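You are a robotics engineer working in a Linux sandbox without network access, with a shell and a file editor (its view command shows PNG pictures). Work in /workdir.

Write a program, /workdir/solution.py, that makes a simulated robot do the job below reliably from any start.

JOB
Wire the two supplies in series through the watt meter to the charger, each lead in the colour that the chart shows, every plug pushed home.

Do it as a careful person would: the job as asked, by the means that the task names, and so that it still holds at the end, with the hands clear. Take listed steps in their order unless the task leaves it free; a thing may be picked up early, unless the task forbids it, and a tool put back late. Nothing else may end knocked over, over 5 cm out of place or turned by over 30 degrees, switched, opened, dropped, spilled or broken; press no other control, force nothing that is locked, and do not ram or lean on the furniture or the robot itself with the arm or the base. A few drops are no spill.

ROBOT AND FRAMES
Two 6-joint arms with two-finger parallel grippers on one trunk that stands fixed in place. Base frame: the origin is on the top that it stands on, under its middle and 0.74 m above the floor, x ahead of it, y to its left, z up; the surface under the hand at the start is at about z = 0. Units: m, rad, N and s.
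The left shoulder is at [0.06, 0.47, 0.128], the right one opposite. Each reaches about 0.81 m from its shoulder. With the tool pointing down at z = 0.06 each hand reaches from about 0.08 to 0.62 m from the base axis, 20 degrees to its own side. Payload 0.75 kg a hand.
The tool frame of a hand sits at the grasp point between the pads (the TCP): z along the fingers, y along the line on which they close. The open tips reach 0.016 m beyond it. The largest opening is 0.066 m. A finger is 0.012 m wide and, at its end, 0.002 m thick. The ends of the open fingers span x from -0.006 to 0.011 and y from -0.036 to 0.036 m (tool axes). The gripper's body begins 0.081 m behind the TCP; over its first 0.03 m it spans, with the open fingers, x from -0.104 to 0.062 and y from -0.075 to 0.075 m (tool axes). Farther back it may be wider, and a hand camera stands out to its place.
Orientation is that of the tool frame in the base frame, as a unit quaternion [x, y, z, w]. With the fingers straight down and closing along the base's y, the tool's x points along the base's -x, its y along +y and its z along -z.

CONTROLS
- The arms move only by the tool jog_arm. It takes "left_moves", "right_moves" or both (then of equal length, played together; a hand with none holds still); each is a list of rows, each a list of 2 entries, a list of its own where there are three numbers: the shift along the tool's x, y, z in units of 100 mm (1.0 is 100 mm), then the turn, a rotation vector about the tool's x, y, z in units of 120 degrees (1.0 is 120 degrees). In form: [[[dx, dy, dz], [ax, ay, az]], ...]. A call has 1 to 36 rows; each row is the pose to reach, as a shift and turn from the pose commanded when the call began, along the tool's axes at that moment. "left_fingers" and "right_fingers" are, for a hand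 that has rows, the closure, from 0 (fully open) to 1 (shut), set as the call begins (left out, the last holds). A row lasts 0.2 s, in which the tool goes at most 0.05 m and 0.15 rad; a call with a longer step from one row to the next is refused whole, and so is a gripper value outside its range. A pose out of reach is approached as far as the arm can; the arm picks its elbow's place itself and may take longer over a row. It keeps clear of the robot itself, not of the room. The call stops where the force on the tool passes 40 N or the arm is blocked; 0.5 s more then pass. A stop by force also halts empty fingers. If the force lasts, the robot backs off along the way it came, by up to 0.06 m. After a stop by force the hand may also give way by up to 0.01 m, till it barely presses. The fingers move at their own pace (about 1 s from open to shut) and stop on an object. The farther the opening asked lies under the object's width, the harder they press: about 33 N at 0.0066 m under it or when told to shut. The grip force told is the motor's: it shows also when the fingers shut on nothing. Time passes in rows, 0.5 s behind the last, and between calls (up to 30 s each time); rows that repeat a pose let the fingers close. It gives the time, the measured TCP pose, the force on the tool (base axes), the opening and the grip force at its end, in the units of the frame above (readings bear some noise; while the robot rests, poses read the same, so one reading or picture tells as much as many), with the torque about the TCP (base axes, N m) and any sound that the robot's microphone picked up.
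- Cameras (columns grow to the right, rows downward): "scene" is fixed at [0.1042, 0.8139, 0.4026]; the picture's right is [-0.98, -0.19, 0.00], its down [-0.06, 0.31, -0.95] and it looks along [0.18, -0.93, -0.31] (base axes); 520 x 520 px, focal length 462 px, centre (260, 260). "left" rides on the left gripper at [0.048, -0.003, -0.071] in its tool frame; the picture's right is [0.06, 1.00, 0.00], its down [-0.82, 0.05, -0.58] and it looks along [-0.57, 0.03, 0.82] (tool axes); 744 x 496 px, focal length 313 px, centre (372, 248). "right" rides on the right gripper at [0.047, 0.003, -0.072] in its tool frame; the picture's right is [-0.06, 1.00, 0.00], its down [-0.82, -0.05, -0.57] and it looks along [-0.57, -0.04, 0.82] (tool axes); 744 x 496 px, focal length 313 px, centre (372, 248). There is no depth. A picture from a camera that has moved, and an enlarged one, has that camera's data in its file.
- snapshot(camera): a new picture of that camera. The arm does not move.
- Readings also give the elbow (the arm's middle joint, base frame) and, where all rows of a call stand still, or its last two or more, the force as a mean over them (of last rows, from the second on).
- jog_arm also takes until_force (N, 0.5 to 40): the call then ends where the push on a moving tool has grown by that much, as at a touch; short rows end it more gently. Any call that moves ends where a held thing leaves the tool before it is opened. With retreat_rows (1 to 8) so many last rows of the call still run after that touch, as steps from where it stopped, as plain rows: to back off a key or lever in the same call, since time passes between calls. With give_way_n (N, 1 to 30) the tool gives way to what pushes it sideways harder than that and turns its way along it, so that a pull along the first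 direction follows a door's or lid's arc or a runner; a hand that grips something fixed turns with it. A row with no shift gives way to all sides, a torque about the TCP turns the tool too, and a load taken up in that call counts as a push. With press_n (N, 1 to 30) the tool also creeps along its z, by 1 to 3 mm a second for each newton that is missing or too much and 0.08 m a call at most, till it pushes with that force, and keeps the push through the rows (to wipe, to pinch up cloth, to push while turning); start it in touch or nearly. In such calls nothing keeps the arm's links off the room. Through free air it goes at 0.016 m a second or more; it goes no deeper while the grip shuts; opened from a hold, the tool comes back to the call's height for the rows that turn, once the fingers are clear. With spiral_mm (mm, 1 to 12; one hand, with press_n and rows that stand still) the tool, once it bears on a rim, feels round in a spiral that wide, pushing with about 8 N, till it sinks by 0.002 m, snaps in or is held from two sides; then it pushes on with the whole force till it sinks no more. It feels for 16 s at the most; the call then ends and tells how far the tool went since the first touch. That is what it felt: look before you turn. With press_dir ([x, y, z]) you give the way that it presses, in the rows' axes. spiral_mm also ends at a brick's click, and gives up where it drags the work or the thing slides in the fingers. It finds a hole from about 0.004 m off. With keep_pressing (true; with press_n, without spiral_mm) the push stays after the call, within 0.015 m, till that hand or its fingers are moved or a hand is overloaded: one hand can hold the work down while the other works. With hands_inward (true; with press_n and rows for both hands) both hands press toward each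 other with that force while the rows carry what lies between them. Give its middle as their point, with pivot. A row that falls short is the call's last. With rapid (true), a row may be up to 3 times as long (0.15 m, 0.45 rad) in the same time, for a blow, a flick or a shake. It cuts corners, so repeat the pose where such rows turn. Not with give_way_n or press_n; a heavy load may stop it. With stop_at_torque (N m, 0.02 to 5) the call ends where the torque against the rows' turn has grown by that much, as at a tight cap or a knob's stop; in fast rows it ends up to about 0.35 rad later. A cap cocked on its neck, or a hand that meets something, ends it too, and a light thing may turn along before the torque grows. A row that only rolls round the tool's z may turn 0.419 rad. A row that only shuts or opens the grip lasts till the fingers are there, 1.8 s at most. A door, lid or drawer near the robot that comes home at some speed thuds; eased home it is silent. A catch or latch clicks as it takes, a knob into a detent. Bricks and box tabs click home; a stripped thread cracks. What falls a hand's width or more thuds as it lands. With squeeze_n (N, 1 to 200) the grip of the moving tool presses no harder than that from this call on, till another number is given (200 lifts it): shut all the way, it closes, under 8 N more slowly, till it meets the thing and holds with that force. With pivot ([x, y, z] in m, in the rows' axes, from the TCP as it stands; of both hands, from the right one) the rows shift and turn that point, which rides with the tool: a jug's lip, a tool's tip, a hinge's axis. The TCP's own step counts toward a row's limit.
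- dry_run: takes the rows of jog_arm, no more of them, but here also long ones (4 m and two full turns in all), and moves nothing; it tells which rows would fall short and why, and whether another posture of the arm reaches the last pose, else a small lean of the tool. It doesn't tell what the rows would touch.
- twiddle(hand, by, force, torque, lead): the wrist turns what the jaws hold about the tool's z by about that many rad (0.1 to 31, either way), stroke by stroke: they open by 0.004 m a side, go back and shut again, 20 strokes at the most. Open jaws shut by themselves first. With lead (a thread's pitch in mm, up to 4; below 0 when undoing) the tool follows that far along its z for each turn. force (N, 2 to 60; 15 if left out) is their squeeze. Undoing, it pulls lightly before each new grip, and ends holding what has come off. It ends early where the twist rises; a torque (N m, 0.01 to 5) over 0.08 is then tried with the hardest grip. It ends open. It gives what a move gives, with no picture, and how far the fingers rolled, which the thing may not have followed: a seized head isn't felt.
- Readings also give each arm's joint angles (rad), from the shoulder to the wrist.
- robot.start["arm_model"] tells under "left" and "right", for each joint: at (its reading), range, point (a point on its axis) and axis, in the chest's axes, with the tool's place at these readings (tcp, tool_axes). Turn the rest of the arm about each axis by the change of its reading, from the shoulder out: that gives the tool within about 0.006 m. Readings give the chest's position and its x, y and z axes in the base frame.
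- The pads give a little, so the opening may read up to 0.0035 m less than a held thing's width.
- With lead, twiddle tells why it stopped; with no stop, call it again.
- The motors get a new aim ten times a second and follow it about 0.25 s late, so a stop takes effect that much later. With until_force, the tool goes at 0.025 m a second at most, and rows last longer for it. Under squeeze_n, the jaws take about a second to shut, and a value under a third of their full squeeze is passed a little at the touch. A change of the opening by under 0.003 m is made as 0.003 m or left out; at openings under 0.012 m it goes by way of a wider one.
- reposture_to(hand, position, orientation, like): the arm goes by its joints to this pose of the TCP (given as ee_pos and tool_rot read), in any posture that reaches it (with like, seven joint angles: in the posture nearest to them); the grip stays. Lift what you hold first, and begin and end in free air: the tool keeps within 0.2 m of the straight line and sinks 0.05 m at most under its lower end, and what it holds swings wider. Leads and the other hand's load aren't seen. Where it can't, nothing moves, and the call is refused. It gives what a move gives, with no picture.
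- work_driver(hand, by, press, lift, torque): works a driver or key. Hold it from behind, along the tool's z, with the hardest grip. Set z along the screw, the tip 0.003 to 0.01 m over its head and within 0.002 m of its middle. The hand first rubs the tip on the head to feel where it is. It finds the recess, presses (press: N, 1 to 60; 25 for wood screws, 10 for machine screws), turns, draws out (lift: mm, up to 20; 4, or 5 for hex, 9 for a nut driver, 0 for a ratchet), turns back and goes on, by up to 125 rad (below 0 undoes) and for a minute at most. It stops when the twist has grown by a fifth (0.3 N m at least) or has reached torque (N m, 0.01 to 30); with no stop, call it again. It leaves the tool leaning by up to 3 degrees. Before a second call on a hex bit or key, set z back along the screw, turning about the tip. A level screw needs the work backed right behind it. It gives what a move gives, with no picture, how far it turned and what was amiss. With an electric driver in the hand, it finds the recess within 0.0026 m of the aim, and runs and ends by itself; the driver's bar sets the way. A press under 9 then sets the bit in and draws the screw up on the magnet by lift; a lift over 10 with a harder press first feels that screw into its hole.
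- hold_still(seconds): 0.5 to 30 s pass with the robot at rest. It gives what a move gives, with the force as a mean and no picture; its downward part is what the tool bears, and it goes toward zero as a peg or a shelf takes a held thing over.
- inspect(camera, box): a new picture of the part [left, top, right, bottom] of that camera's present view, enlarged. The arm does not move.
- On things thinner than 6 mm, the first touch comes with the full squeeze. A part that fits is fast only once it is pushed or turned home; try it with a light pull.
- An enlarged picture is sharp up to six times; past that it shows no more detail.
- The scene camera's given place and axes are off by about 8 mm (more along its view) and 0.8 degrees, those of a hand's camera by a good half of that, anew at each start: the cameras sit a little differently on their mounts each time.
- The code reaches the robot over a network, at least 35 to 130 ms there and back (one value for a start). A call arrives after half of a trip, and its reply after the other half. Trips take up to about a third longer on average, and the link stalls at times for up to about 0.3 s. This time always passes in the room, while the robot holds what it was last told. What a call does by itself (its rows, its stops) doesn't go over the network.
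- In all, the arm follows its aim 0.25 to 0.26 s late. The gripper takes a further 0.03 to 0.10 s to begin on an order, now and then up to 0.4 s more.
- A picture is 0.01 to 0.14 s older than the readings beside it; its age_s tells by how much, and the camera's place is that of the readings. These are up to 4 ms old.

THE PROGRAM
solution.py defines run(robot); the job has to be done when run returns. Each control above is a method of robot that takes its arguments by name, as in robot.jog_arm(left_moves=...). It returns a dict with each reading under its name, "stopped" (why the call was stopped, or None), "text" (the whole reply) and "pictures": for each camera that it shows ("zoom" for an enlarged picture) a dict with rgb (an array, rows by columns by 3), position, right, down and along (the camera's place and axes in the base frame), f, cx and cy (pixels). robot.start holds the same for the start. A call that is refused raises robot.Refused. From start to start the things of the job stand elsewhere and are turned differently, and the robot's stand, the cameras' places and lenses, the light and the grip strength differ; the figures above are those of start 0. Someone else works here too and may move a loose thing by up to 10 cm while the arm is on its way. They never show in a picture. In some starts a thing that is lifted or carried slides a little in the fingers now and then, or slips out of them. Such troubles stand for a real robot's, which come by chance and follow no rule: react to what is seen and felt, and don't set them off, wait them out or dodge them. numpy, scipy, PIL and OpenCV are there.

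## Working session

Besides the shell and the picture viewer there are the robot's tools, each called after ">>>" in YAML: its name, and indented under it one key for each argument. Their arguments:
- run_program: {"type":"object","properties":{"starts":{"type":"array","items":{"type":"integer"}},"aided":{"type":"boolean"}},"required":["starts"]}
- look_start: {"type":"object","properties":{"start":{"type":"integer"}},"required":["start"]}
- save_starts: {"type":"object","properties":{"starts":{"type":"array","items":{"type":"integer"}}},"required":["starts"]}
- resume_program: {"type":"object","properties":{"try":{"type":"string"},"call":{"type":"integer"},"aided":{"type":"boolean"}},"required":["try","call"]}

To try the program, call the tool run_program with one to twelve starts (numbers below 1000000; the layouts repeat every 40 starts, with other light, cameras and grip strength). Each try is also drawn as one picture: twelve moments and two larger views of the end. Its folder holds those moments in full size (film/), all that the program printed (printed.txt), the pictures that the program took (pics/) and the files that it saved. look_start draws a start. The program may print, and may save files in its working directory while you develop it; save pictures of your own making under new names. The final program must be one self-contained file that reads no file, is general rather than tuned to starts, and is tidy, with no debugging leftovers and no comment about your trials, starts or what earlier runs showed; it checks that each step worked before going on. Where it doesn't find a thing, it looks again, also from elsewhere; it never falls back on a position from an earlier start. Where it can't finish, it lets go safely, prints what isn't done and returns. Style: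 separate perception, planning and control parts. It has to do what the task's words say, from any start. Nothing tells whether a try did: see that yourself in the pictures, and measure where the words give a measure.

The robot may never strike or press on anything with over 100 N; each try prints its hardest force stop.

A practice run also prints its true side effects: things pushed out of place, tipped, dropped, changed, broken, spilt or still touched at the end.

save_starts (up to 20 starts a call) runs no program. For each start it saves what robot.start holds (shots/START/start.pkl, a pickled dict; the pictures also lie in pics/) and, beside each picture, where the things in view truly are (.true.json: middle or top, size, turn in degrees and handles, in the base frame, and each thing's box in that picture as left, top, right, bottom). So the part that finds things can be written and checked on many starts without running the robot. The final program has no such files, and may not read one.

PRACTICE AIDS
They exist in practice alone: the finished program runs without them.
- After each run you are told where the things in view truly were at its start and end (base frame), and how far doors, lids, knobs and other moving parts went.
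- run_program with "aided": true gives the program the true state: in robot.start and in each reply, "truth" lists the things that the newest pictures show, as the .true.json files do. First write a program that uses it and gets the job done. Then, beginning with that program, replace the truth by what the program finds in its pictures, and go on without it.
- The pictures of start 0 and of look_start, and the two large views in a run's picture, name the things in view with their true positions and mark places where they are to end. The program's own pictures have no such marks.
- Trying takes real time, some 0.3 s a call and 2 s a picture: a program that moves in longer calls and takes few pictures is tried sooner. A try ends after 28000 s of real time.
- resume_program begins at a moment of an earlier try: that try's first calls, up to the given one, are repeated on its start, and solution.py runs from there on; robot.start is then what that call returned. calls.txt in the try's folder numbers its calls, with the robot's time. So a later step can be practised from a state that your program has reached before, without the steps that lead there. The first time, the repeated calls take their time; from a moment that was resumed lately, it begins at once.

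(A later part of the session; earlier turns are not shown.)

```bash
cd /workdir && cat src/h_bench.py src/h_chart.py
```

```text
CLEAR_SCORE = 1.05  # A plug that scores less is partly hidden, or is something else.


class Bench:
    """What lies where, from maps of the mat and from the record of the sockets that are filled.

    `leads` gives for each link the plugs of the lead that it has or is to get, the loose ones first.
    `misread` are plugs of earlier maps, each with what a close look found instead, which may be None.
    """

    def __init__(self, maps, rig, links, filled, misread):
        self.maps, self.rig, self.misread = maps, rig, misread
        self.seated = {name: Plug(colour, rig @ Pose(socket_point(name)), 1.0, socket=name)
                       for link, colour in links.items() for name in link if name in filled}
        self.leads = {link: [self.seated[name] for name in link if name in filled] for link in links}
        self.loose, self.cables, self.sure = [], {}, True
        for colour in COLOURS:
            open_links = [link for link in links if links[link] == colour and not filled.issuperset(link)]
            begun = {plug: link for link in open_links for plug in self.leads[link]}
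            plugs = self.best_plugs(colour, 2 * len(open_links) - len(begun))
            self.loose += plugs
            self.sure &= len(plugs) + len(begun) == 2 * len(open_links) and all(plug.score > 0.7 for plug in plugs)
            fresh = [link for link in open_links if filled.isdisjoint(link)]
            leads = self.pair_up(list(begun) + plugs) if len(open_links) > 1 else [list(begun) + plugs]
            for lead in sorted(filter(None, leads), key=lambda lead: -np.mean([plug.middle[1] for plug in lead])):
                self.leads[begun[lead[0]] if lead[0].socket else fresh.pop(0)] = lead[::-1]

    def best_plugs(self, colour, count):
        """The likeliest loose plugs of a colour, each taken from the map that shows it best."""
        sightings = []
        for mat in self.maps if count else []:
            for plug in find_plugs(mat, colour):
                plug.score -= 0.6 * np.clip(1 - mat.bare_share(plug.middle) / 0.35, 0, 1)
                plug.score -= 0.3 * np.linalg.norm(plug.middle[:2] - mat.eye[:2])
                if 0.55 < plug.score < CLEAR_SCORE:
                    self.weigh_by_cable(plug)
                for mapped, found in self.misread:
                    if mapped.colour == colour and np.linalg.norm(plug.middle - mapped.middle) < 0.012:
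                        if found is None:
                            plug.score -= 0.2
                        elif plug.opposes(found):
                            plug.pose = plug.pose @ END_FOR_END
                if plug.score > 0.5 and not any(
                        other.colour == colour and np.linalg.norm(plug.middle[:2] - mat.apparent(other.middle)) < 0.018
                        for other in self.seated.values()):
                    sightings.append(plug)
        plugs = []
        for plug in sorted(sightings, key=lambda plug: -plug.score):
            distance, same = min(((np.linalg.norm(plug.middle - other.middle), other) for other in plugs
                                  if plug.mat not in other.sightings), key=lambda entry: entry[0], default=(1.0, None))
            if distance > 0.026:
                plugs.append(same := plug)
            same.sightings[plug.mat] = plug
        return plugs[:count]

    def weigh_by_cable(self, plug):
        """Turn a half hidden plug the way that a cable leaves it, and doubt it if none does."""
        turned = Plug(plug.colour, plug.pose @ END_FOR_END, plug.score, plug.mat)
        own, other = (self.traces(plug.mat, one, [])[0][0] for one in (plug, turned))
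        note("weigh", plug.colour, plug.middle[:2] * 1000, round(plug.pose.yaw / DEG), plug.score, own, other)
        if other < own - 3:
            plug.pose = turned.pose
        plug.score -= 0.03 * np.clip(min(own, other) - 5, 0, 8)

    @staticmethod
    def traces(mat, plug, others):
        """The best ways in a map from a plug to each of the others, and last to anywhere."""
        first, *ends = (one.sightings.get(mat, one) for one in [plug] + others)
        ends = [np.r_[mat.apparent(end.tail), end.pose.yaw] for end in ends] + [None]
        return trace_cable(mat, plug.colour, mat.apparent(first.tail), first.pose.yaw + np.pi, ends)

    def cable_costs(self, plug, others):
        """For each of the others, how unlikely it is that one cable joins it to this plug."""
        costs = np.full(len(others), 12.0)
        for mat in self.maps:
            if mat.shows(plug.tail):
                costs = np.minimum(costs, [cost for cost, _ in self.traces(mat, plug, others)[:-1]])
        return costs + [10 * np.linalg.norm(other.tail - plug.tail) for other in others]

    def pair_up(self, plugs):
        """Sort the four plugs of one colour, or those of them that were found, into their two leads."""
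        costs = {}
        for first, plug in enumerate(plugs[:-1]):
            for second, cost in enumerate(self.cable_costs(plug, plugs[first + 1:]), first + 1):
                costs[first, second] = cost + 100 * bool(plugs[second].socket)
        pairings = [((0, 1), (2, 3)), ((0, 2), (1, 3)), ((0, 3), (1, 2))]
        totals = [sum(costs.get(pair, 8.0) for pair in pairs) for pairs in pairings]
        note("pairings", plugs and plugs[0].colour, np.array(totals))
        self.sure &= sorted(totals)[1] > min(totals) + 3
        return [[plugs[index] for index in pair if index < len(plugs)] for pair in pairings[np.argmin(totals)]]

    def cable_in(self, mat, plug):
        """How badly a map shows a plug's cable, and points on it. Near a seated plug it is off the mat."""
        if (mat, plug) not in self.cables:
            mates = [other for lead in self.leads.values() if plug in lead for other in lead if other is not plug]
            *joined, (loose_cost, loose_way) = self.traces(mat, plug, mates)
            cost, way = min(joined + [(loose_cost + 6, loose_way)], key=lambda trace: trace[0])
            lengths = np.arange(len(way)) * CABLE_STEP
            from_socket = np.min([lengths[::order] + (0 if end.socket else 1)
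                                  for end, order in zip([plug] + mates, (1, -1))], 0)
            heights = np.interp(from_socket, [0.02, 0.15], [SOCKET_HEIGHT, CABLE_RADIUS])
            self.cables[mat, plug] = cost, mat.lifted(way, heights)
        return self.cables[mat, plug]

    def cable(self, plug, preferred):
        """Points on a plug's cable from its tail on, by the preferred map unless another shows it better."""
        maps = [mat for mat in self.maps if mat.shows(plug.tail)] or [preferred]
        best = min(maps, key=lambda mat: self.cable_in(mat, plug)[0] - 2 * (mat is preferred))
        return self.cable_in(best, plug)[1]

    def anchored(self, plug):
        """Points on the seated plugs and on their cables, as seen with this plug, short of its own tail."""
        points = [np.zeros((0, 3))] + [other.pose(np.outer(np.linspace(0, -0.04, 9), [1, 0, 0])) for other in self.seated.values()]
        for lead in self.leads.values():
            if lead and lead[-1].socket and np.linalg.norm(lead[-1].middle - plug.middle) < CABLE_LENGTH:
                points.append(self.cable(lead[-1], plug.mat)[:-12 if plug in lead else None])
        return np.vstack(points)

    def cables_over(self, plug):
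        """The cables that lie over a loose plug's own, by their links."""
        mat, cables = plug.mat, {}
        own = mat.apparent(self.cable(plug, mat))
        own = np.vstack([own, (own[1:] + own[:-1]) / 2])
        hidden = mat.sample(mat.share(plug.colour), own) < 0.5
        for link, lead in self.leads.items():
            if len(lead) == 2 and plug not in lead and np.linalg.norm(lead[0].middle - plug.middle) < CABLE_LENGTH:
                cable = self.cable(lead[0], mat)
                if passes(own[hidden | (lead[0].colour == plug.colour)], mat.apparent(cable), 5 * MM):
                    cables[link] = cable
        return cables

    def map_over(self, point):
        return min(self.maps, key=lambda mat: np.linalg.norm(mat.eye[:2] - point[:2]))


def cable_from_close(view, rig, colour, place):
    """A cable's exact place, looked for across its expected one. None if it isn't there."""
    mat = MatMap([view], rig, place.p, (0.06, 0.06))
    offsets = np.arange(-12, 13) * MM
    lines = place(np.stack(np.meshgrid(np.linspace(-0.01, 0.01, 5), offsets, [0.0]), -1)[:, :, 0])
    shares = ndimage.uniform_filter1d(mat.sample(mat.share(colour), lines[..., :2]).mean(1), 3) - 10 * np.abs(offsets)
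    return place @ Pose([0, offsets[shares.argmax()], 0]) if shares.max() > 0.4 else None


def plug_from_close(view, rig, plug, reach):
    """A loose plug's exact pose from a picture taken near by. None if it isn't within `reach`."""
    def best_fit(guesses):
        fixes = []
        for guess in guesses:
            spread = plug_covariance(guess, [6 * MM, 6 * MM, 2.5 * MM], [12 * DEG, 6 * DEG, 12 * DEG])
            fixes.append(fit_plug(view, plug.colour, guess, guess, spread, spans=(4, 3, 2, 1, 0.6, 0.5)))
        note("close fits", [fix and np.round([fix.body, fix.front, fix.pin], 2).tolist() for fix in fixes])
        return max(filter(None, fixes), key=lambda fix: fix.score, default=None)

    near = find_plugs(MatMap([view], rig, plug.middle, (0.06, 0.06)), plug.colour) if reach > 6 * MM else []
    best = best_fit(view.camera.inverse @ other.pose for other in [plug] + near
                    if np.linalg.norm(other.middle - plug.middle) < reach)
    if best and best.pin < 0.6:
        best = best_fit([best.pose, best.pose @ END_FOR_END])
    if best is None or best.score < 0.6:
        return None
    found = Plug(plug.colour, view.camera @ best.pose, best.score)
    return found if np.linalg.norm(found.middle - plug.middle) < reach + 5 * MM else None


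def plug_in_hand(view, colour, held):
    """The pose of a held plug in the tool's frame, starting from where it last was. None if unseen."""
    best, about = None, Pose([-BODY_LENGTH / 2, 0, 0])
    for count, (slide, tilt) in enumerate(((0, 0), (0, 0), (-5, 0), (5, 0), (0, -15), (0, 15), (-10, 0), (0, -30), (0, 30))):
        guess = view.mount.inverse @ held @ about @ Pose([slide * MM, 0, 0], rotation([0, tilt * DEG, 0])) @ about.inverse
        spread = plug_covariance(guess, [4 * MM, 1.5 * MM, 3 * MM], [3 * DEG, 8 * DEG, 2 * DEG])
        fix = fit_plug(view, colour, guess, guess, spread, spans=(3, 2, 1, 0.6, 0.5) if count else (1, 0.6, 0.5))
        if fix and (best is None or fix.score > best.score + 0.03):
            best = fix
        if count and best and best.score > 1.3:
            break
    note("in hand", best and np.round([best.body, best.front, best.pin], 2).tolist())
    return view.mount @ best.pose if best and best.score > 0.5 else None


def plug_gap(view, camera, name, colour):
    """How far a plug in a socket stands off the panel. None if no such plug is seen there.

    `camera` is the view's pose in the rig's frame.
    """
    fixes = []
    for gap in (0, 5 * MM, 10 * MM):
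        guess = camera.inverse @ Pose(socket_point(name) - [gap, 0, 0])
        spread = plug_covariance(guess, [4 * MM, 0.6 * MM, 0.3 * MM], [2 * DEG, 0.7 * DEG, 1.5 * DEG])
        fixes.append(fit_plug(view, colour, guess, guess, spread, spans=(3, 2, 1, 0.6)))
    best = max(filter(None, fixes), key=lambda fix: fix.body, default=None)
    note("gap", name, colour, best and (round(best.body, 2), round(-(camera @ best.pose).p[0] / MM, 1)))
    return -(camera @ best.pose).p[0] if best and best.body > 0.3 else None


# ======================================================================================
# Perception: the wiring chart
# ======================================================================================

CHART_BEHIND = 0.245  # From the rig's panel to the chart.


def chart_ink(view, rig):
    """The upright plane of the chart, left to right and top down, as shares of the paper's light."""
    z, y = np.mgrid[0.28:0.12:-MM, 0.5:-0.4:-MM]
    points = np.stack([np.full_like(y, rig.p[0] + CHART_BEHIND), y, z], -1)
    image = cv2.blur(view.sample(view.project(view.camera.inverse(points))), (3, 3))
    paper = cv2.morphologyEx(image, cv2.MORPH_CLOSE, np.ones((1, 15), np.uint8))
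    return (image + 5) / (paper + 5)


def ink_colour(shares):
    """The colour of a line, from how much of the paper's red, green and blue it swallows."""
    red, green, blue = 1 - shares
    return "black" if red > 0.7 * blue else "red" if green > 0.75 * blue else "yellow"


def chart_colours(view, rig):
    """Each link's colour, from the ten lines that leave the chart's terminals. None if they aren't made out."""
    ink, readings = chart_ink(view, rig), []
    upright_lines = ndimage.binary_opening(ink[..., 2] < 0.6, np.ones((14, 1)))
    for shares, row in zip(ink, upright_lines):
        lines = ndimage.find_objects(ndimage.label(row)[0])
        if len(lines) == len(SOCKETS):
            colours = {name: ink_colour(shares[line].mean(0)) for name, line in zip(SOCKETS, lines)}
            reading = tuple(colours[left] for left, right in LINKS if colours[left] == colours[right])
            if len(reading) == len(LINKS) and max(map(reading.count, COLOURS)) <= 2:
                readings.append(reading)
    note("chart", len(readings), set(readings))
    best = max(readings, key=readings.count, default=None)
    return dict(zip(LINKS, best)) if readings.count(best) >= 8 else None


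def customary_colours():
    """Each link's colour by custom: red for plus, black for minus, and the third for a series link."""
    return {(left, right): {"++": "red", "--": "black"}.get(left[-1] + right[-1], "yellow") for left, right in LINKS}
```

```bash
cd /workdir && cat src/k_plan.py
```

```text
# ======================================================================================
# Planning
# ======================================================================================

BEGUN_COST, BURIED_COST, DRAG_COST = -6.0, 1.5, 1.5
NESTED_COST, NEIGHBOUR_COST, FAR_COST = 0.5, 2.0, 12.0
SPRING_BACK = 0.012  # How much less than its cable a dragged plug moves.
GRIP_POINT = FINGERTIP - [4.5 * MM, 0, 4.5 * MM]  # The spot between the pads that a plug's axis passes.


@dataclass
class Grip:
    """A way to hold a plug: how far behind its front, the hand's angles to it, and the opening before.

    `floor` is the lowest that the fingertips go.
    """
    behind: float = 22 * MM
    pitch: float = 15 * DEG
    roll: float = 0.0
    yaw: float = 0.0
    opening: float = 0.028
    floor: float = 0.5 * MM

    @property
    def awkwardness(self):
        return (abs(self.behind - Grip.behind) / 0.03 + abs(self.pitch - Grip.pitch) + 2 * abs(self.roll)
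                + 2 * abs(self.yaw) + (Grip.opening - self.opening) / 0.04)

    def tool(self, plug):
        """The tool's pose for a plug at this pose, which may be rolled or a little tipped."""
        tip = np.arcsin(plug.R[2, 0])
        axes = hand_axes(plug.yaw + self.yaw, self.pitch + (tip if abs(tip) > 12 * DEG else 0), self.roll)
        tool = Pose(plug([-self.behind, 0, 0]) - axes @ GRIP_POINT, axes)
        lowest = tool(FINGERTIP + np.outer([-1, 1], [0, self.opening / 2, 0]))[:, 2].min()
        return tool.shifted([0, 0, max(0.0, self.floor - lowest)])


GRIPS = sorted((Grip(behind * MM, pitch * DEG, roll * DEG, yaw * DEG, opening)
                for behind, pitch in ((19, 15), (22, 15), (25, 15), (15, 27), (19, 27), (22, 27), (25, 27))
                for roll, yaw in ((0, 0), (-12, 0), (12, 0), (0, -12), (0, 12))
                for opening in (0.028, 0.021)), key=lambda grip: grip.awkwardness)
CABLE_GRIP = Grip(behind=0.0, pitch=0.0, opening=0.02, floor=-0.5 * MM)


@dataclass
class Step:
    """Take a plug and push it into a socket or lay it down at a spot; or drag it by its cable.

    `shift` is how the hand slides over the mat once it has gripped.
    """
    cost: float
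    hand: "Hand"
    plug: Plug
    grip: Grip
    socket: str = None
    spot: Pose = None
    on_cable: Pose = None
    shift: np.ndarray = None


@functools.lru_cache
def hand_outline(opening):
    """Points on the fingers, the gripper's body and the camera, in the tool's frame."""
    fingers = [[x, side * (opening / 2 + outer * min(0.003 + 0.43 * up, 0.04)), FINGERTIP[2] - up]
               for up in np.arange(0, 0.095, 0.005) for x in (-0.004 - 0.3 * up, FINGERTIP[0] + 0.12 * up)
               for side in (-1, 1) for outer in (0, 0.5, 1)]
    body = [[x, y, -0.081] for x in np.linspace(-0.104, 0.062, 5) for y in np.linspace(-0.075, 0.075, 5)]
    return np.array(fingers + body + [[0.07, y, -0.055] for y in (-0.025, 0.025)])


def box_distances(points, low, high):
    return np.linalg.norm(np.maximum(np.maximum(low - points, points - high), 0), axis=-1)


def clearance(rig, filled, tool, opening):
    """The least distance from the hand to the rig, to the plugs in it and to the robot's feet."""
    points = tool(hand_outline(opening))
    local = rig.inverse(points)
    distances = [box_distances(local, [0, -BOX_HALF_WIDTH, 0], [RIG_DEPTH, BOX_HALF_WIDTH, RIG_HEIGHT]),
                 box_distances(local, [-0.004, -RIG_HALF_WIDTH, 0], [RIG_DEPTH, RIG_HALF_WIDTH, 0.014])]
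    distances += [box_distances(local - socket_point(name), [-BODY_LENGTH - 0.006, -BODY_HALF, -BODY_HALF],
                                [0, BODY_HALF, BODY_HALF]) for name in filled]
    distances += [np.linalg.norm(points[:, :2] - middle, axis=1) - 0.6 * radius for middle, radius in ROBOT_FEET]
    return min(values.min() for values in distances)


def room_from_robot(point):
    """How much nearer to the robot's own body a hand at this point could come."""
    return min(np.linalg.norm(point[:2] - middle) - radius - 0.066 for middle, radius in ROBOT_FEET)


def within(loop, point):
    """From 0 for a point well outside a loop of cable to 1 for one on or inside it, seen from above."""
    depth = cv2.pointPolygonTest(loop[:, :2].astype(np.float32), (float(point[0]), float(point[1])), True)
    return float(np.clip(1 + depth / 0.02, 0, 1))


def hanging_loop(rig, link):
    """Where a link's cable hangs once both its plugs are in, seen from above."""
    left, right = (socket_point(name)[1] for name in link)
    turn, depth = np.linspace(0, np.pi, 40), min(0.205 - 0.38 * (left - right), 0.158)
    across = (left + right + (left - right) * np.cos(turn)) / 2
    return rig(np.column_stack([-depth * np.abs(np.sin(turn)) ** 0.7, across, 0 * turn]))


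def hooking_cost(link, other):
    """How bad it is if the lead for the other link gets hooked in this link's loop.

    From a loop that hangs far from its own sockets, a hooked lead doesn't reach them.
    """
    left, right, other_left, other_right = (socket_point(name)[1] for name in link + other)
    if right < other_right and other_left < left:
        return NESTED_COST
    return NEIGHBOUR_COST if max(right - other_left, other_right - left) < 0.07 else FAR_COST


def between_pads(plug):
    """Where shutting fingers put a plug that lies at this pose in the tool's frame."""
    along = unit(plug.R[:, 0] * [1, 0, 1])
    return Pose(plug.p * [1, 0, 1], np.column_stack([along, [0, 1, 0], np.cross(along, [0, 1, 0])]))


def upright(held):
    """A held plug's pose in the tool's frame, rolled about its axis to lie square to the pads."""
    along = held.R[:, 0]
    across = unit([0, 1, 0] - along * along[1])
    return Pose(held.p, np.column_stack([along, across, np.cross(along, across)]))


def before_socket(rig, name, gap, height=0.0):
    """A plug's pose with its pin's tip `gap` before a socket's mouth."""
    return rig @ Pose(socket_point(name) + [-PIN_LENGTH - gap, 0, height])


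class Planner:
    """Chooses the next step. It remembers the grips that didn't work and the colours that were dragged."""

    def __init__(self, hands):
        self.hands, self.missed, self.dragged = hands, [], []

    def next_step(self, bench):
        """The cheapest step. None if there is none."""
        steps = []
        for link, lead in bench.leads.items():
            for plug in (plug for plug in lead if not plug.socket):
                for step in self.steps_with(bench, link, plug):
                    step.cost += self.link_cost(bench, link) + 3 * max(0.0, 1.0 - plug.score)
                    steps.append(step)
        step = min(steps, key=lambda step: step.cost, default=None)
        if step and not step.on_cable:
            step.shift = self.way_back(bench, step)
        return step

    def way_back(self, bench, step):
        """How a gripped plug can slide backwards, so that its pin hooks no cable when it is lifted."""
        tool, back = step.grip.tool(step.plug.pose), -unit(step.plug.pose.R[:, 0] * [1, 1, 0])
        for length in (0.03, 0.02, 0.01):
            end, tail = tool.shifted(length * back), bench.rig.inverse(step.plug.tail + length * back)
            if (clearance(bench.rig, bench.seated, end, 2 * BODY_HALF) > 4 * MM and room_from_robot(end.p) > 0.015
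                    and (tail[0] < -0.01 or abs(tail[1]) > RIG_HALF_WIDTH + 0.01) and self.comes_down_on(step.hand, end)):
                return length * back
        return np.zeros(3)

    def steps_with(self, bench, link, plug):
        """The steps that a loose plug allows. It is dragged only where it is hard to take."""
        steps, onward, over = [], [], bench.cables_over(plug)
        loops = [(hooking_cost(other, link), cable) for other, cable in over.items() if bench.leads[other][0].socket]
        for hand in self.hands:
            cost, grip = self.best_grip(bench, hand, plug)
            sockets = [name for name in link if grip and name not in bench.seated]
            for socket in sockets:
                step = self.step_to(bench, hand, plug, grip, socket, link)
                if step:
                    onward.append(step.cost + sum(self.tangling(bench, plug, mate, socket, link)
                                                  for mate in bench.leads[link] if mate is not plug))
                    way = np.linspace(plug.middle, before_socket(bench.rig, socket, 0.03).p, 80)
                    step.cost = onward[-1] + cost + max((1 + hooking * within(loop, plug.middle) for hooking, loop in loops
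                                                         if passes(way, loop, 4 * MM)), default=0.0)
                    steps.append(step)
        dragging = DRAG_COST + 0.6 * self.dragged.count(plug.colour)
        if min((step.cost for step in steps), default=np.inf) > min(onward, default=0.0) + dragging:
            step = self.drag(bench, plug, bench.leads[link], loops)
            if step:
                step.cost += min(onward, default=1.0) + dragging
                steps.append(step)
        for step in steps:
            step.cost += BURIED_COST * (len(over) > len(loops))
        return steps

    @staticmethod
    def link_cost(bench, link):
        """A cost for the other leads' plugs that this link's cable will hang round.

        A link that is begun comes first, unless a plug that belongs far away has to be taken out of its loop.
        """
        loop, begun = hanging_loop(bench.rig, link), any(plug.socket for plug in bench.leads[link])
        covered = [(hooking_cost(link, other), within(loop, plug.middle))
                   for other, lead in bench.leads.items() if other != link for plug in lead if not plug.socket]
        return BEGUN_COST * begun + sum(cost * share for cost, share in covered if cost == FAR_COST or not begun)

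    @staticmethod
    def tangling(bench, plug, mate, socket, link):
        """A cost for taking a lead's first plug towards its mate or across it."""
        if mate.socket:
            return 0.0
        side = 1 if plug.middle[1] > mate.middle[1] else -1
        spread = side * (bench.rig(socket_point(socket))[1] - mate.middle[1])
        return 10 * np.clip(0.08 - spread, 0, 0.15) + 1.5 * ((socket == link[0]) != (side > 0))

    def best_grip(self, bench, hand, plug):
        """The cost of the best grip that this hand can reach, and that grip."""
        best, anchored = (np.inf, None), bench.anchored(plug)
        for grip in GRIPS if hand.near(plug.middle) else []:
            if grip.awkwardness >= best[0]:
                break
            cost = grip.awkwardness + self.hindrance(bench, plug.mat, anchored, plug.pose, grip)
            cost += 3 * plug.mat.clutter(plug.pose, patch(np.linspace(-60, 0, 21), [0, 3]), but=plug.colour)
            if cost < best[0] and self.comes_down_on(hand, grip.tool(plug.pose)):
                best = (cost, grip)
        return best

    @staticmethod
    def comes_down_on(hand, tool):
        return hand.reaches(tool, tool.shifted([0, 0, 0.07]))

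    def hindrance(self, bench, mat, anchored, place, grip, half_width=BODY_HALF):
        """A cost for what the hand would hit, come down on or shut in when it grips at a place."""
        tool = grip.tool(place)
        room = clearance(bench.rig, bench.seated, tool, grip.opening)
        if room < 2 * MM:
            return np.inf
        swept = patch(-grip.behind / MM + np.arange(-6, 7, 3), np.arange(half_width / MM + 4.5, grip.opening / 2 / MM + 4.6, 1.5))
        between = box_distances(tool.inverse(anchored), [-0.008, -grip.opening / 2, -0.08], [0.012, grip.opening / 2, 0.02])
        repeats = sum(0.3 * (np.linalg.norm(tool.p - other.p) < 0.02)
                      + 0.8 * np.exp(-(np.linalg.norm(tool.twist_from(other) * np.repeat([1, 0.02], 3)) / 0.004) ** 2)
                      for other in self.missed)
        return (10 * mat.clutter(place, swept) + 2 * max(0.0, 1 - room / 0.012) ** 2 + repeats
                + np.interp(between.min(initial=1.0), [0, 2 * MM, 8 * MM], [10, 4.5, 0]) + 50 * max(0.0, 0.02 - room_from_robot(tool.p)))

    def cost_after(self, bench, plug, shift, anchored, loops):
        """How hard a plug will be to take once it has slid by so much."""
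        middle = plug.middle + shift
        return (2 * np.linalg.norm(shift) + 0.5 * self.hindrance(bench, plug.mat, anchored, plug.pose.shifted(shift), Grip())
                + 0.75 * max((hooking * within(loop, middle) for hooking, loop in loops), default=0.0)
                + 30 * max(0.0, 0.04 - room_from_robot(middle)) + 30 * max(0.0, 0.15 - middle[0]))

    def drag(self, bench, plug, lead, loops):
        """The step that drags a plug into the open by its cable. None if there is none."""
        cable, anchored = bench.cable(plug, plug.mat), bench.anchored(plug)
        shifts = [length * np.array([np.cos(turn), np.sin(turn), 0])
                  for length in (0.045, 0.07, 0.095, 0.12) for turn in np.arange(0, 360, 30) * DEG]
        after = [self.cost_after(bench, plug, shift - SPRING_BACK * unit(shift), anchored, loops) for shift in shifts]
        steps = []
        for index, way in itertools.product(range(3, 38, 2), (1, -1)):
            towards = unit(cable[index - 2] - cable[index + 2])
            place = Pose.flat(*cable[index, :2], np.arctan2(way * towards[1], way * towards[0]), CABLE_RADIUS)
            others = anchored[cdist(anchored, cable[:index + 8]).min(1) > 4 * MM]
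            taking = self.hindrance(bench, plug.mat, others, place, CABLE_GRIP, CABLE_RADIUS) if cable[index, 2] < 0.018 else np.inf
            for shift, cost in zip(shifts, after):
                taut = any(np.linalg.norm(place.p + shift - mate.tail) > CABLE_LENGTH - index * CABLE_STEP - 0.03
                           for mate in lead if mate.socket)
                if not taut and not passes(np.linspace(place.p, place.p + shift, 30), others, 6 * MM):
                    cost += taking + 0.02 * index + 0.1 * abs(place.yaw) + 0.5 * (1 + unit(shift) @ towards) ** 2
                    steps += [Step(cost + 0.2 * (hand.sign * place.p[1] < 0), hand, plug, CABLE_GRIP, on_cable=place, shift=shift)
                              for hand in self.hands if hand.near(place.p) and np.isfinite(cost)]
        for step in sorted(steps, key=lambda step: step.cost)[:150]:
            tool = CABLE_GRIP.tool(step.on_cable)
            end = tool.shifted(step.shift)
            if clearance(bench.rig, bench.seated, end, 0.01) > 0.01 and all(self.comes_down_on(step.hand, pose) for pose in (end, tool)):
                return step
        return None

    def serves(self, bench, hand, socket):
        """Whether a hand can push a plug into this socket, with some reach to spare."""
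        return hand.reaches(*(Grip().tool(before_socket(bench.rig, socket, gap, height)).shifted([0, -0.008 * hand.sign, 0])
                              for gap, height in ((-0.035, 0), (0.03, 0.06))))

    def hand_for(self, rig, socket):
        """The hand on a socket's side."""
        return max(self.hands, key=lambda hand: hand.sign * rig(socket_point(socket))[1])

    def step_to(self, bench, hand, plug, grip, socket, link):
        """The step that brings a plug to a socket, or else to where the other hand can take it over."""
        if self.serves(bench, hand, socket):
            stretch = max(0.0, 0.05 - hand.sign * bench.rig(socket_point(socket))[1])
            return Step(2 * stretch, hand, plug, grip, socket=socket)
        spots = [Pose.flat(x, y, bench.rig.yaw, BODY_HALF) for x in bench.rig.p[0] - np.arange(0.06, 0.2, 0.015)
                 for y in -hand.sign * np.arange(-0.02, 0.07, 0.01)]
        anchors = [bench.seated[name].tail for name in link if name in bench.seated]

        def cost(spot):
            clutter = bench.map_over(spot.p).clutter(spot, patch(np.arange(-45, 20, 4), [0, 4, 8, 12, 16, 20]))
            return (8 * clutter + 3 * abs(spot.p[0] - bench.rig.p[0] + 0.1) + 3 * hand.sign * spot.p[1]
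                    + sum(30 * max(0.0, np.linalg.norm(spot.p - anchor) - 0.2) for anchor in anchors))

        for spot in sorted(spots, key=cost):
            if all(other.reaches(Grip().tool(spot), Grip().tool(spot).shifted([0, -0.01 * other.sign, 0.07])) for other in self.hands):
                return Step(1.0 + cost(spot), hand, plug, grip, spot=spot)
        return None

    def brace(self, rig, helper, socket):
        """Where the idle hand can press the rig down, near this socket but clear of the other hand."""
        for y, height in sorted(RIG_TOPS, key=lambda top: helper.sign * top[0]):
            axes = hand_axes(rig.yaw, 20 * DEG, -helper.sign * 25 * DEG)
            tool = Pose(rig([0.016, y, height + 0.004]) - axes @ [0, 0, FINGERTIP[2]], axes)
            if helper.sign * (y - socket_point(socket)[1]) > 0.155 and helper.reaches(tool, tool.shifted([0, 0, 0.08])):
                return tool
        return None
```

```bash
cd /workdir && cat src/m_arm.py src/n_insertion.py
```

```text
# ======================================================================================
# Control: one arm and its hand
# ======================================================================================

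JOINT_STIFFNESS = np.array([105.0, 265.0, 225.0, 92.0, 92.0, 10.0])
JOINT_FRICTION = np.array([5.5, 9.5, 7.5, 3.5, 3.5, 5.0]) * 1e-3
SNAG_TORQUES = np.array([2.4, 3.8, 5.0, 1.0, 4.3, 0.8])  # More than the joints' friction can account for.
HOLDING = 0.5 * MM  # Fingers that shut farther than this hold nothing.


class Setback(Exception):
    """A step didn't work; the job goes on with a new look at the bench."""


class Link:
    """The robot's controls. Keeps the newest readings and commands, and counts the snaps heard."""

    def __init__(self, robot):
        self.robot, self.start, self.reading, self.snaps = robot, robot.start, robot.start, 0
        self.commands = {side: self.pose(side) for side in SIDES}

    def pose(self, side):
        return Pose(self.reading[f"{side}_ee_pos"], Rotation.from_quat(self.reading[f"{side}_tool_rot"]).as_matrix())

    def call(self, control, **arguments):
        try:
            reply = getattr(self.robot, control)(**arguments)
        except self.robot.Refused as refusal:
            raise Setback(f"{control} was refused: {refusal}") from refusal
        self.snaps += any(sound in str(reply.get("heard")) for sound in ("snap", "click"))
        if "left_ee_pos" in reply:
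            self.reading = reply
        if reply.get("stopped"):
            self.commands = {side: self.pose(side) for side in SIDES}
        return reply


class Arm:
    """Moves one arm. Poses and angles are those that its motors read.

    Each joint trails its command by a droop plus a friction band. Both are learnt as the arm
    moves and are commanded on top.
    """

    def __init__(self, robot, side, chain):
        self.robot, self.side, self.chain = robot, side, chain
        self.lag = np.column_stack([np.zeros(6), JOINT_FRICTION])
        self.lag_covariance = np.array([np.diag([4e-3, 0.3 * band]) ** 2 for band in JOINT_FRICTION])

    def told(self, name):
        return self.robot.reading[f"{self.side}_{name}"]

    @property
    def pose(self):
        return self.robot.pose(self.side)

    @property
    def command(self):
        return self.robot.commands[self.side]

    @property
    def angles(self):
        return self.angles_at(self.pose)

    def held_back(self, way):
        """Whether something pulls at the tool as it goes this way. Friction shows more in a stretched arm."""
        wrench = np.r_[self.told("wrist_force"), self.told("ft_torque")]
        torques = wrench @ self.chain.jacobian(self.angles, self.pose.p)
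        most_force = np.interp(self.angles[2], [0.9, 1.7], [20.0, 10.0])
        return bool(np.any(np.abs(torques) > SNAG_TORQUES) or -wrench[:3] @ unit(way) > most_force)

    def angles_at(self, pose):
        counted = np.array(self.told("joint angles"))[JOINTS]
        exact = self.chain.inverse(pose, counted)
        return counted if exact is None else exact

    def jog(self, poses, opening=None, **options):
        """Play commanded poses as rows. False if the robot stopped short of the last."""
        for first in range(0, len(poses), 36):
            batch = poses[first:first + 36]
            steps = [self.command.inverse @ pose for pose in batch]
            options[f"{self.side}_moves"] = [
                [(step.p / 0.1).tolist(), (rotation_vector(step.R) / (120 * DEG)).tolist()] for step in steps]
            if opening is not None:
                options[f"{self.side}_fingers"] = float(np.clip(1 - opening / FULL_OPENING, 0, 1))
            reply = self.robot.call("jog_arm", **options)
            if reply["stopped"]:
                return False
            if "out of reach" in reply["text"]:
                note("SHORT", self.pose.p * 1000)
                self.robot.commands[self.side] = self.pose
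                return False
            self.robot.commands[self.side] = batch[-1]
        return True

    def grip(self, opening):
        self.jog([self.command] * 3, opening)

    def line(self, start, end, speed):
        """Joint angles, one set a row, that take the tool along a straight line."""
        first, last = self.chain.forward(start), self.chain.forward(end)
        turn = max(np.linalg.norm(last.twist_from(first)[3:]), abs((end - start)[5] - (end - start)[0]))
        count = int(max(1, np.ceil(np.linalg.norm(last.p - first.p) / speed), np.ceil(turn / 0.125)))
        rows = []
        for share in np.arange(1, count + 1) / count:
            blend = start + (end - start) * share
            straight = self.chain.inverse(Pose(first.p + (last.p - first.p) * share, self.chain.forward(blend).R), blend)
            rows.append(straight if self.chain.allows(straight, 0.03) else blend)
        return rows

    def follow(self, rows, opening=None, **options):
        """Command rows of joint angles, splitting any step that is too long for one row."""
        poses = [self.command]
        for pose in map(self.chain.forward, rows):
            start, twist = poses[-1], pose.twist_from(poses[-1])
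            count = int(max(np.linalg.norm(twist[:3]) / 0.048, np.linalg.norm(twist[3:]) / 0.144)) + 1
            poses += [start.moved(twist * k / count) for k in range(1, count + 1)]
        return self.jog(poses[1:], opening, **options)

    def move(self, stops, speed, opening=None):
        """Go through a list of joint angles along straight lines. False if it fell short."""
        rows = [self.angles]
        for stop in stops:
            rows += self.line(rows[-1], stop, speed)
        droop, band = self.lag.T
        ways, pushed = np.zeros(6), []
        for before, after in zip(rows, rows[1:]):
            ways = np.where(np.abs(after - before) > min(1.5e-3, 0.03 / len(rows)), np.sign(after - before), ways)
            pushed.append(after + droop + band * ways)
        if not self.follow(pushed + [pushed[-1]] * 2 + [rows[-1] + droop], opening):
            return False
        self.learn_lag(pushed[-1] - self.angles, ways, rows[-1] - rows[0])
        return True

    def run_up(self, goal, travel, lag):
        """Back off and come to joint angles with every joint sliding the way of `travel`.

        Returns the lag that the joints end with, which the next run should be given.
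        """
        ways = np.where(travel < 0, -1.0, 1.0)
        start = goal + lag - ways * np.maximum(np.abs(travel), 4e-3)
        rows = [start - 2 * self.lag[:, 1] * ways] * 3 + list(np.linspace(start, goal + lag, 5)) + [goal + lag] * 2
        if not self.follow(rows):
            raise Setback(f"the {self.side} arm was stopped")
        return self.angles_at(self.command) - self.angles

    def push(self, goal, lag, point, *forces, speed=0.006):
        """Bear on something at a point of the tool, with one force or wrench after the other, in base axes."""
        levers = self.chain.jacobian(goal, self.chain.forward(goal)(point))[:len(forces[0])]
        aims = goal + lag + np.array(forces) @ levers / JOINT_STIFFNESS
        count = 2 + int(np.linalg.norm(self.chain.forward(aims[0]).p - self.command.p) / speed)
        return self.follow([*np.linspace(self.angles_at(self.command), aims[0], count + 1)[1:-1], *aims, aims[-1], aims[-1]])

    def relax(self):
        """Stay in place without bearing on anything."""
        self.push(self.angles, self.lag[:, 0], np.zeros(3), np.zeros(3))

    def learn_lag(self, lags, ways, travel):
        """One Kalman step for each joint's droop and friction band."""
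        for joint, (lag, covariance) in enumerate(zip(self.lag, self.lag_covariance)):
            covariance += np.diag([0.006, 0.001]) ** 2 * min(np.abs(travel).max(), 0.5) + np.eye(2) * 2e-4 ** 2
            if ways[joint]:
                row = np.array([1.0, ways[joint]])
                gain = covariance @ row / (row @ covariance @ row + 1.5e-3 ** 2)
                lag += gain * np.clip(lags[joint] - row @ lag, -0.012, 0.012)
                covariance -= np.outer(gain, row @ covariance)
            lag[1] = np.clip(lag[1], 0.0, 2.5 * JOINT_FRICTION[joint])


class Hand:
    """An arm with its fingers and camera. Poses are true ones, as far as the calibration knows."""

    def __init__(self, robot, side, calibration):
        self.robot, self.side, self.calibration = robot, side, calibration
        self.sign = 1 if side == "left" else -1
        self.arm = Arm(robot, side, calibration.chains[side])
        self.lens = View(robot.start["pictures"][side])
        self.mount = self.told_mount = self.arm.pose.inverse @ self.lens.read
        self.home = self.arm.angles

    @property
    def pose(self):
        return self.calibration.tool(self.side, self.arm.angles)

    @property
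    def opening(self):
        return self.arm.told("opening")

    @property
    def parked(self):
        return self.arm.pose.p[2] > 0.3

    def posture(self, pose):
        """Joint angles that put the tool at a pose. None if it is out of reach."""
        if room_from_robot(pose.p) < 0:
            return None
        seed = self.home.copy()
        seed[5] += self.sign * (pose @ Pose(R=hand_axes(0, 0))).yaw
        angles = self.calibration.angles(self.side, pose, seed)
        if angles is not None:
            angles[5] = wrap(angles[5])
        return angles if self.arm.chain.allows(angles) else None

    def near(self, point):
        """Whether a point is close enough to the shoulder to be worth trying."""
        return np.linalg.norm(point[:2] - self.arm.chain.points[0, :2]) < 0.7

    def reaches(self, *poses):
        return all(self.posture(pose) is not None for pose in poses)

    def needed(self, pose):
        angles = self.posture(pose)
        if angles is None:
            raise Setback(f"a pose is out of the {self.side} arm's reach")
        return angles

    def go(self, *poses, speed=0.04, opening=None):
        """Move through poses; the last has to be reached."""
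        stops = [self.posture(pose) for pose in poses[:-1]] + [self.needed(poses[-1])]
        if not self.arm.move([stop for stop in stops if stop is not None], speed, opening):
            raise Setback(f"the {self.side} arm was stopped")

    def carry(self, pose):
        """Take what the hand holds to a pose, bit by bit. If it snags, go back to the start."""
        start, first, last = self.pose, self.arm.angles, self.needed(pose)
        stops = self.arm.line(first, last, 0.006)
        for stop in stops[:-2][3::4] + [last]:
            moved = self.arm.move([stop], 0.013)
            if self.opening < HOLDING or (not moved and "left the tool" in self.robot.reading["text"]):
                raise Setback("the lead slipped out of the hand")
            if not moved or self.arm.held_back(pose.p - start.p):
                note("snag", np.round(self.arm.told("wrist_force")), self.pose.p * 1000)
                self.go(start, speed=0.015)
                raise Setback("the lead snagged")

    def behind_camera(self, place, axes):
        """The tool's pose, with these axes, that has the camera at this place."""
        return Pose(place - axes @ self.told_mount.p, axes)

    def look(self, points=None):
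        """A picture, enlarged to the part that holds these points if any are given."""
        if points is None:
            picture = self.robot.call("snapshot", camera=self.side)["pictures"][self.side]
        else:
            size = np.array(self.lens.rgb.shape[1::-1])
            pixels = np.clip(self.lens.project((self.pose @ self.mount).inverse(points)), 0, size)
            half = np.maximum(np.ptp(pixels, axis=0) / 2, 50)
            middle = np.clip((pixels.min(0) + pixels.max(0)) / 2, half, size - half)
            box = np.round(np.r_[middle - half, middle + half]).astype(int).tolist()
            picture = self.robot.call("inspect", camera=self.side, box=box)["pictures"]["zoom"]
        view = View(picture)
        view.side, view.opening = self.side, self.opening
        view.angles = self.arm.angles_at(view.read @ self.told_mount.inverse)
        return self.placed(view)

    def placed(self, view):
        """The view with its camera's true pose by the present calibration."""
        view.mount = self.mount
        view.camera = self.calibration.tool(self.side, view.angles) @ self.mount
        return view


# ======================================================================================
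# Control: one plug into one socket
# ======================================================================================

ENTERED = 5.5 * MM  # From this depth on, a pin is past its socket's funnel.
CLASPED = 9.0 * MM  # From this depth on, the socket holds the plug by itself.
# Wrenches that rock a plug in its socket, in the rig's axes.
ROCKINGS = ([0, 0, 6, 0, 0, 0], [0, 4, 0, 0, 0, 0], [0, 0, 0, 0, 0, 0.4], [0, 0, 0, 0, 0.4, 0])


class Insertion:
    """A held plug on the axis of a socket. `mouth` is the tool's pose with the pin's tip in the mouth."""

    def __init__(self, hand, axes, tip, mouth):
        self.hand, self.axes, self.tip, self.mouth = hand, axes, tip, mouth
        self.snaps_before = hand.robot.snaps
        self.travel = self.angles_for([4 * MM, 0, 0]) - self.angles_for([-4 * MM, 0, 0])
        self.lags = [hand.arm.lag[:, 0] + hand.arm.lag[:, 1] * np.sign(self.travel)]

    @property
    def place(self):
        """The pin's tip from the socket's mouth, in the rig's axes."""
        return (self.hand.pose(self.tip) - self.mouth(self.tip)) @ self.axes

    @property
    def depth(self):
        return self.place[0]

    @property
    def snapped(self):
        return self.hand.robot.snaps > self.snaps_before

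    @property
    def at_end(self):
        """Whether the plug has snapped in, or the hand has gone too far to push on."""
        return self.snapped or self.depth > PIN_LENGTH + 6 * MM

    @property
    def lag(self):
        return np.mean(self.lags[-3:], 0)

    def angles_for(self, place):
        return self.hand.needed(self.mouth.shifted(self.axes @ place))

    def come_to(self, place):
        self.lags.append(self.hand.arm.run_up(self.angles_for(place), self.travel, self.lag))
        note("come", (self.place - place) * 1000)

    def push(self, force, place, speed=0.006):
        went_on = self.hand.arm.push(self.angles_for(place), self.lag, self.tip, force * self.axes[:, 0], speed=speed)
        note("push", force, self.place * 1000, np.round(self.hand.arm.told("wrist_force")), self.hand.robot.snaps, went_on)
        return went_on

    def press(self, force):
        """Push along the axis. A push near the robot's force limit has to be brisk to come about."""
        return self.push(force, [self.depth + 1 * MM, 0, 0], 0.006 if force < 38 else 0.024)

    def rock(self, force, rocking):
        """Push along the axis and rock the plug to and fro once, which frees a pin that sticks."""
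        swing = np.sin(np.r_[0, 0, np.linspace(0, 2 * np.pi, 7)])
        wrenches = (np.outer(swing, rocking) + [force, 0, 0, 0, 0, 0]) @ np.kron(np.eye(2), self.axes.T)
        went_on = self.hand.arm.push(self.angles_for([self.depth + 1 * MM, 0, 0]), self.lag, self.tip, *wrenches)
        note("push", "%g-rock" % force, self.place * 1000, np.round(self.hand.arm.told("wrist_force")), self.hand.robot.snaps, went_on)

    def sound(self, sight_line):
        """Touch the panel above the hole. A picture tells the socket's direction; this tells how far it is."""
        self.come_to([-4 * MM, 0, 6 * MM])
        self.push(5, [0, 0, 6 * MM])
        if abs(self.depth) > 3.5 * MM:
            return False
        self.mouth = self.mouth.shifted(sight_line * self.depth / (sight_line @ self.axes[:, 0]))
        return True

    def wiggle(self, force, sideways):
        """Bear on the funnel and push sideways all round, so that the pin slips to its middle."""
        turn = np.arctan2(-self.place[2], -self.place[1]) + np.r_[0, np.linspace(0, 2 * np.pi, 11)]
        forces = [[force, sideways * np.cos(angle), sideways * np.sin(angle)] for angle in turn] + [[force, 0, 0]]
        lag = (self.lag + self.hand.arm.lag[:, 0]) / 2
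        self.hand.arm.push(self.angles_for([self.depth + 1 * MM, 0, 0]), lag, self.tip, *forces @ self.axes.T)
        note("push", "w%d" % sideways, self.place * 1000)

    def enter(self):
        """Slide the pin into the hole with little force. False if it is caught at the mouth."""
        for _ in range(3):
            self.come_to([-1.5 * MM, 0, 0])
            if np.linalg.norm(self.place[1:]) < 0.9 * MM:
                break
        self.push(4, [2 * MM, 0, 0])
        for force, sideways in ((8, 2), (9, 4), (10, 6), (11, 7)):
            if self.depth < ENTERED:
                self.wiggle(force, sideways)
        return self.depth > ENTERED

    def back_out(self):
        """Draw the pin straight out, to a little before the panel."""
        self.hand.arm.relax()
        for force in (0, 6, 12, 18, 24, 30):
            if self.depth > -3 * MM:
                self.hand.arm.push(self.angles_for([-8 * MM, 0, 0]), self.hand.arm.lag[:, 0], self.tip, -force * self.axes[:, 0])
        self.hand.arm.relax()
```

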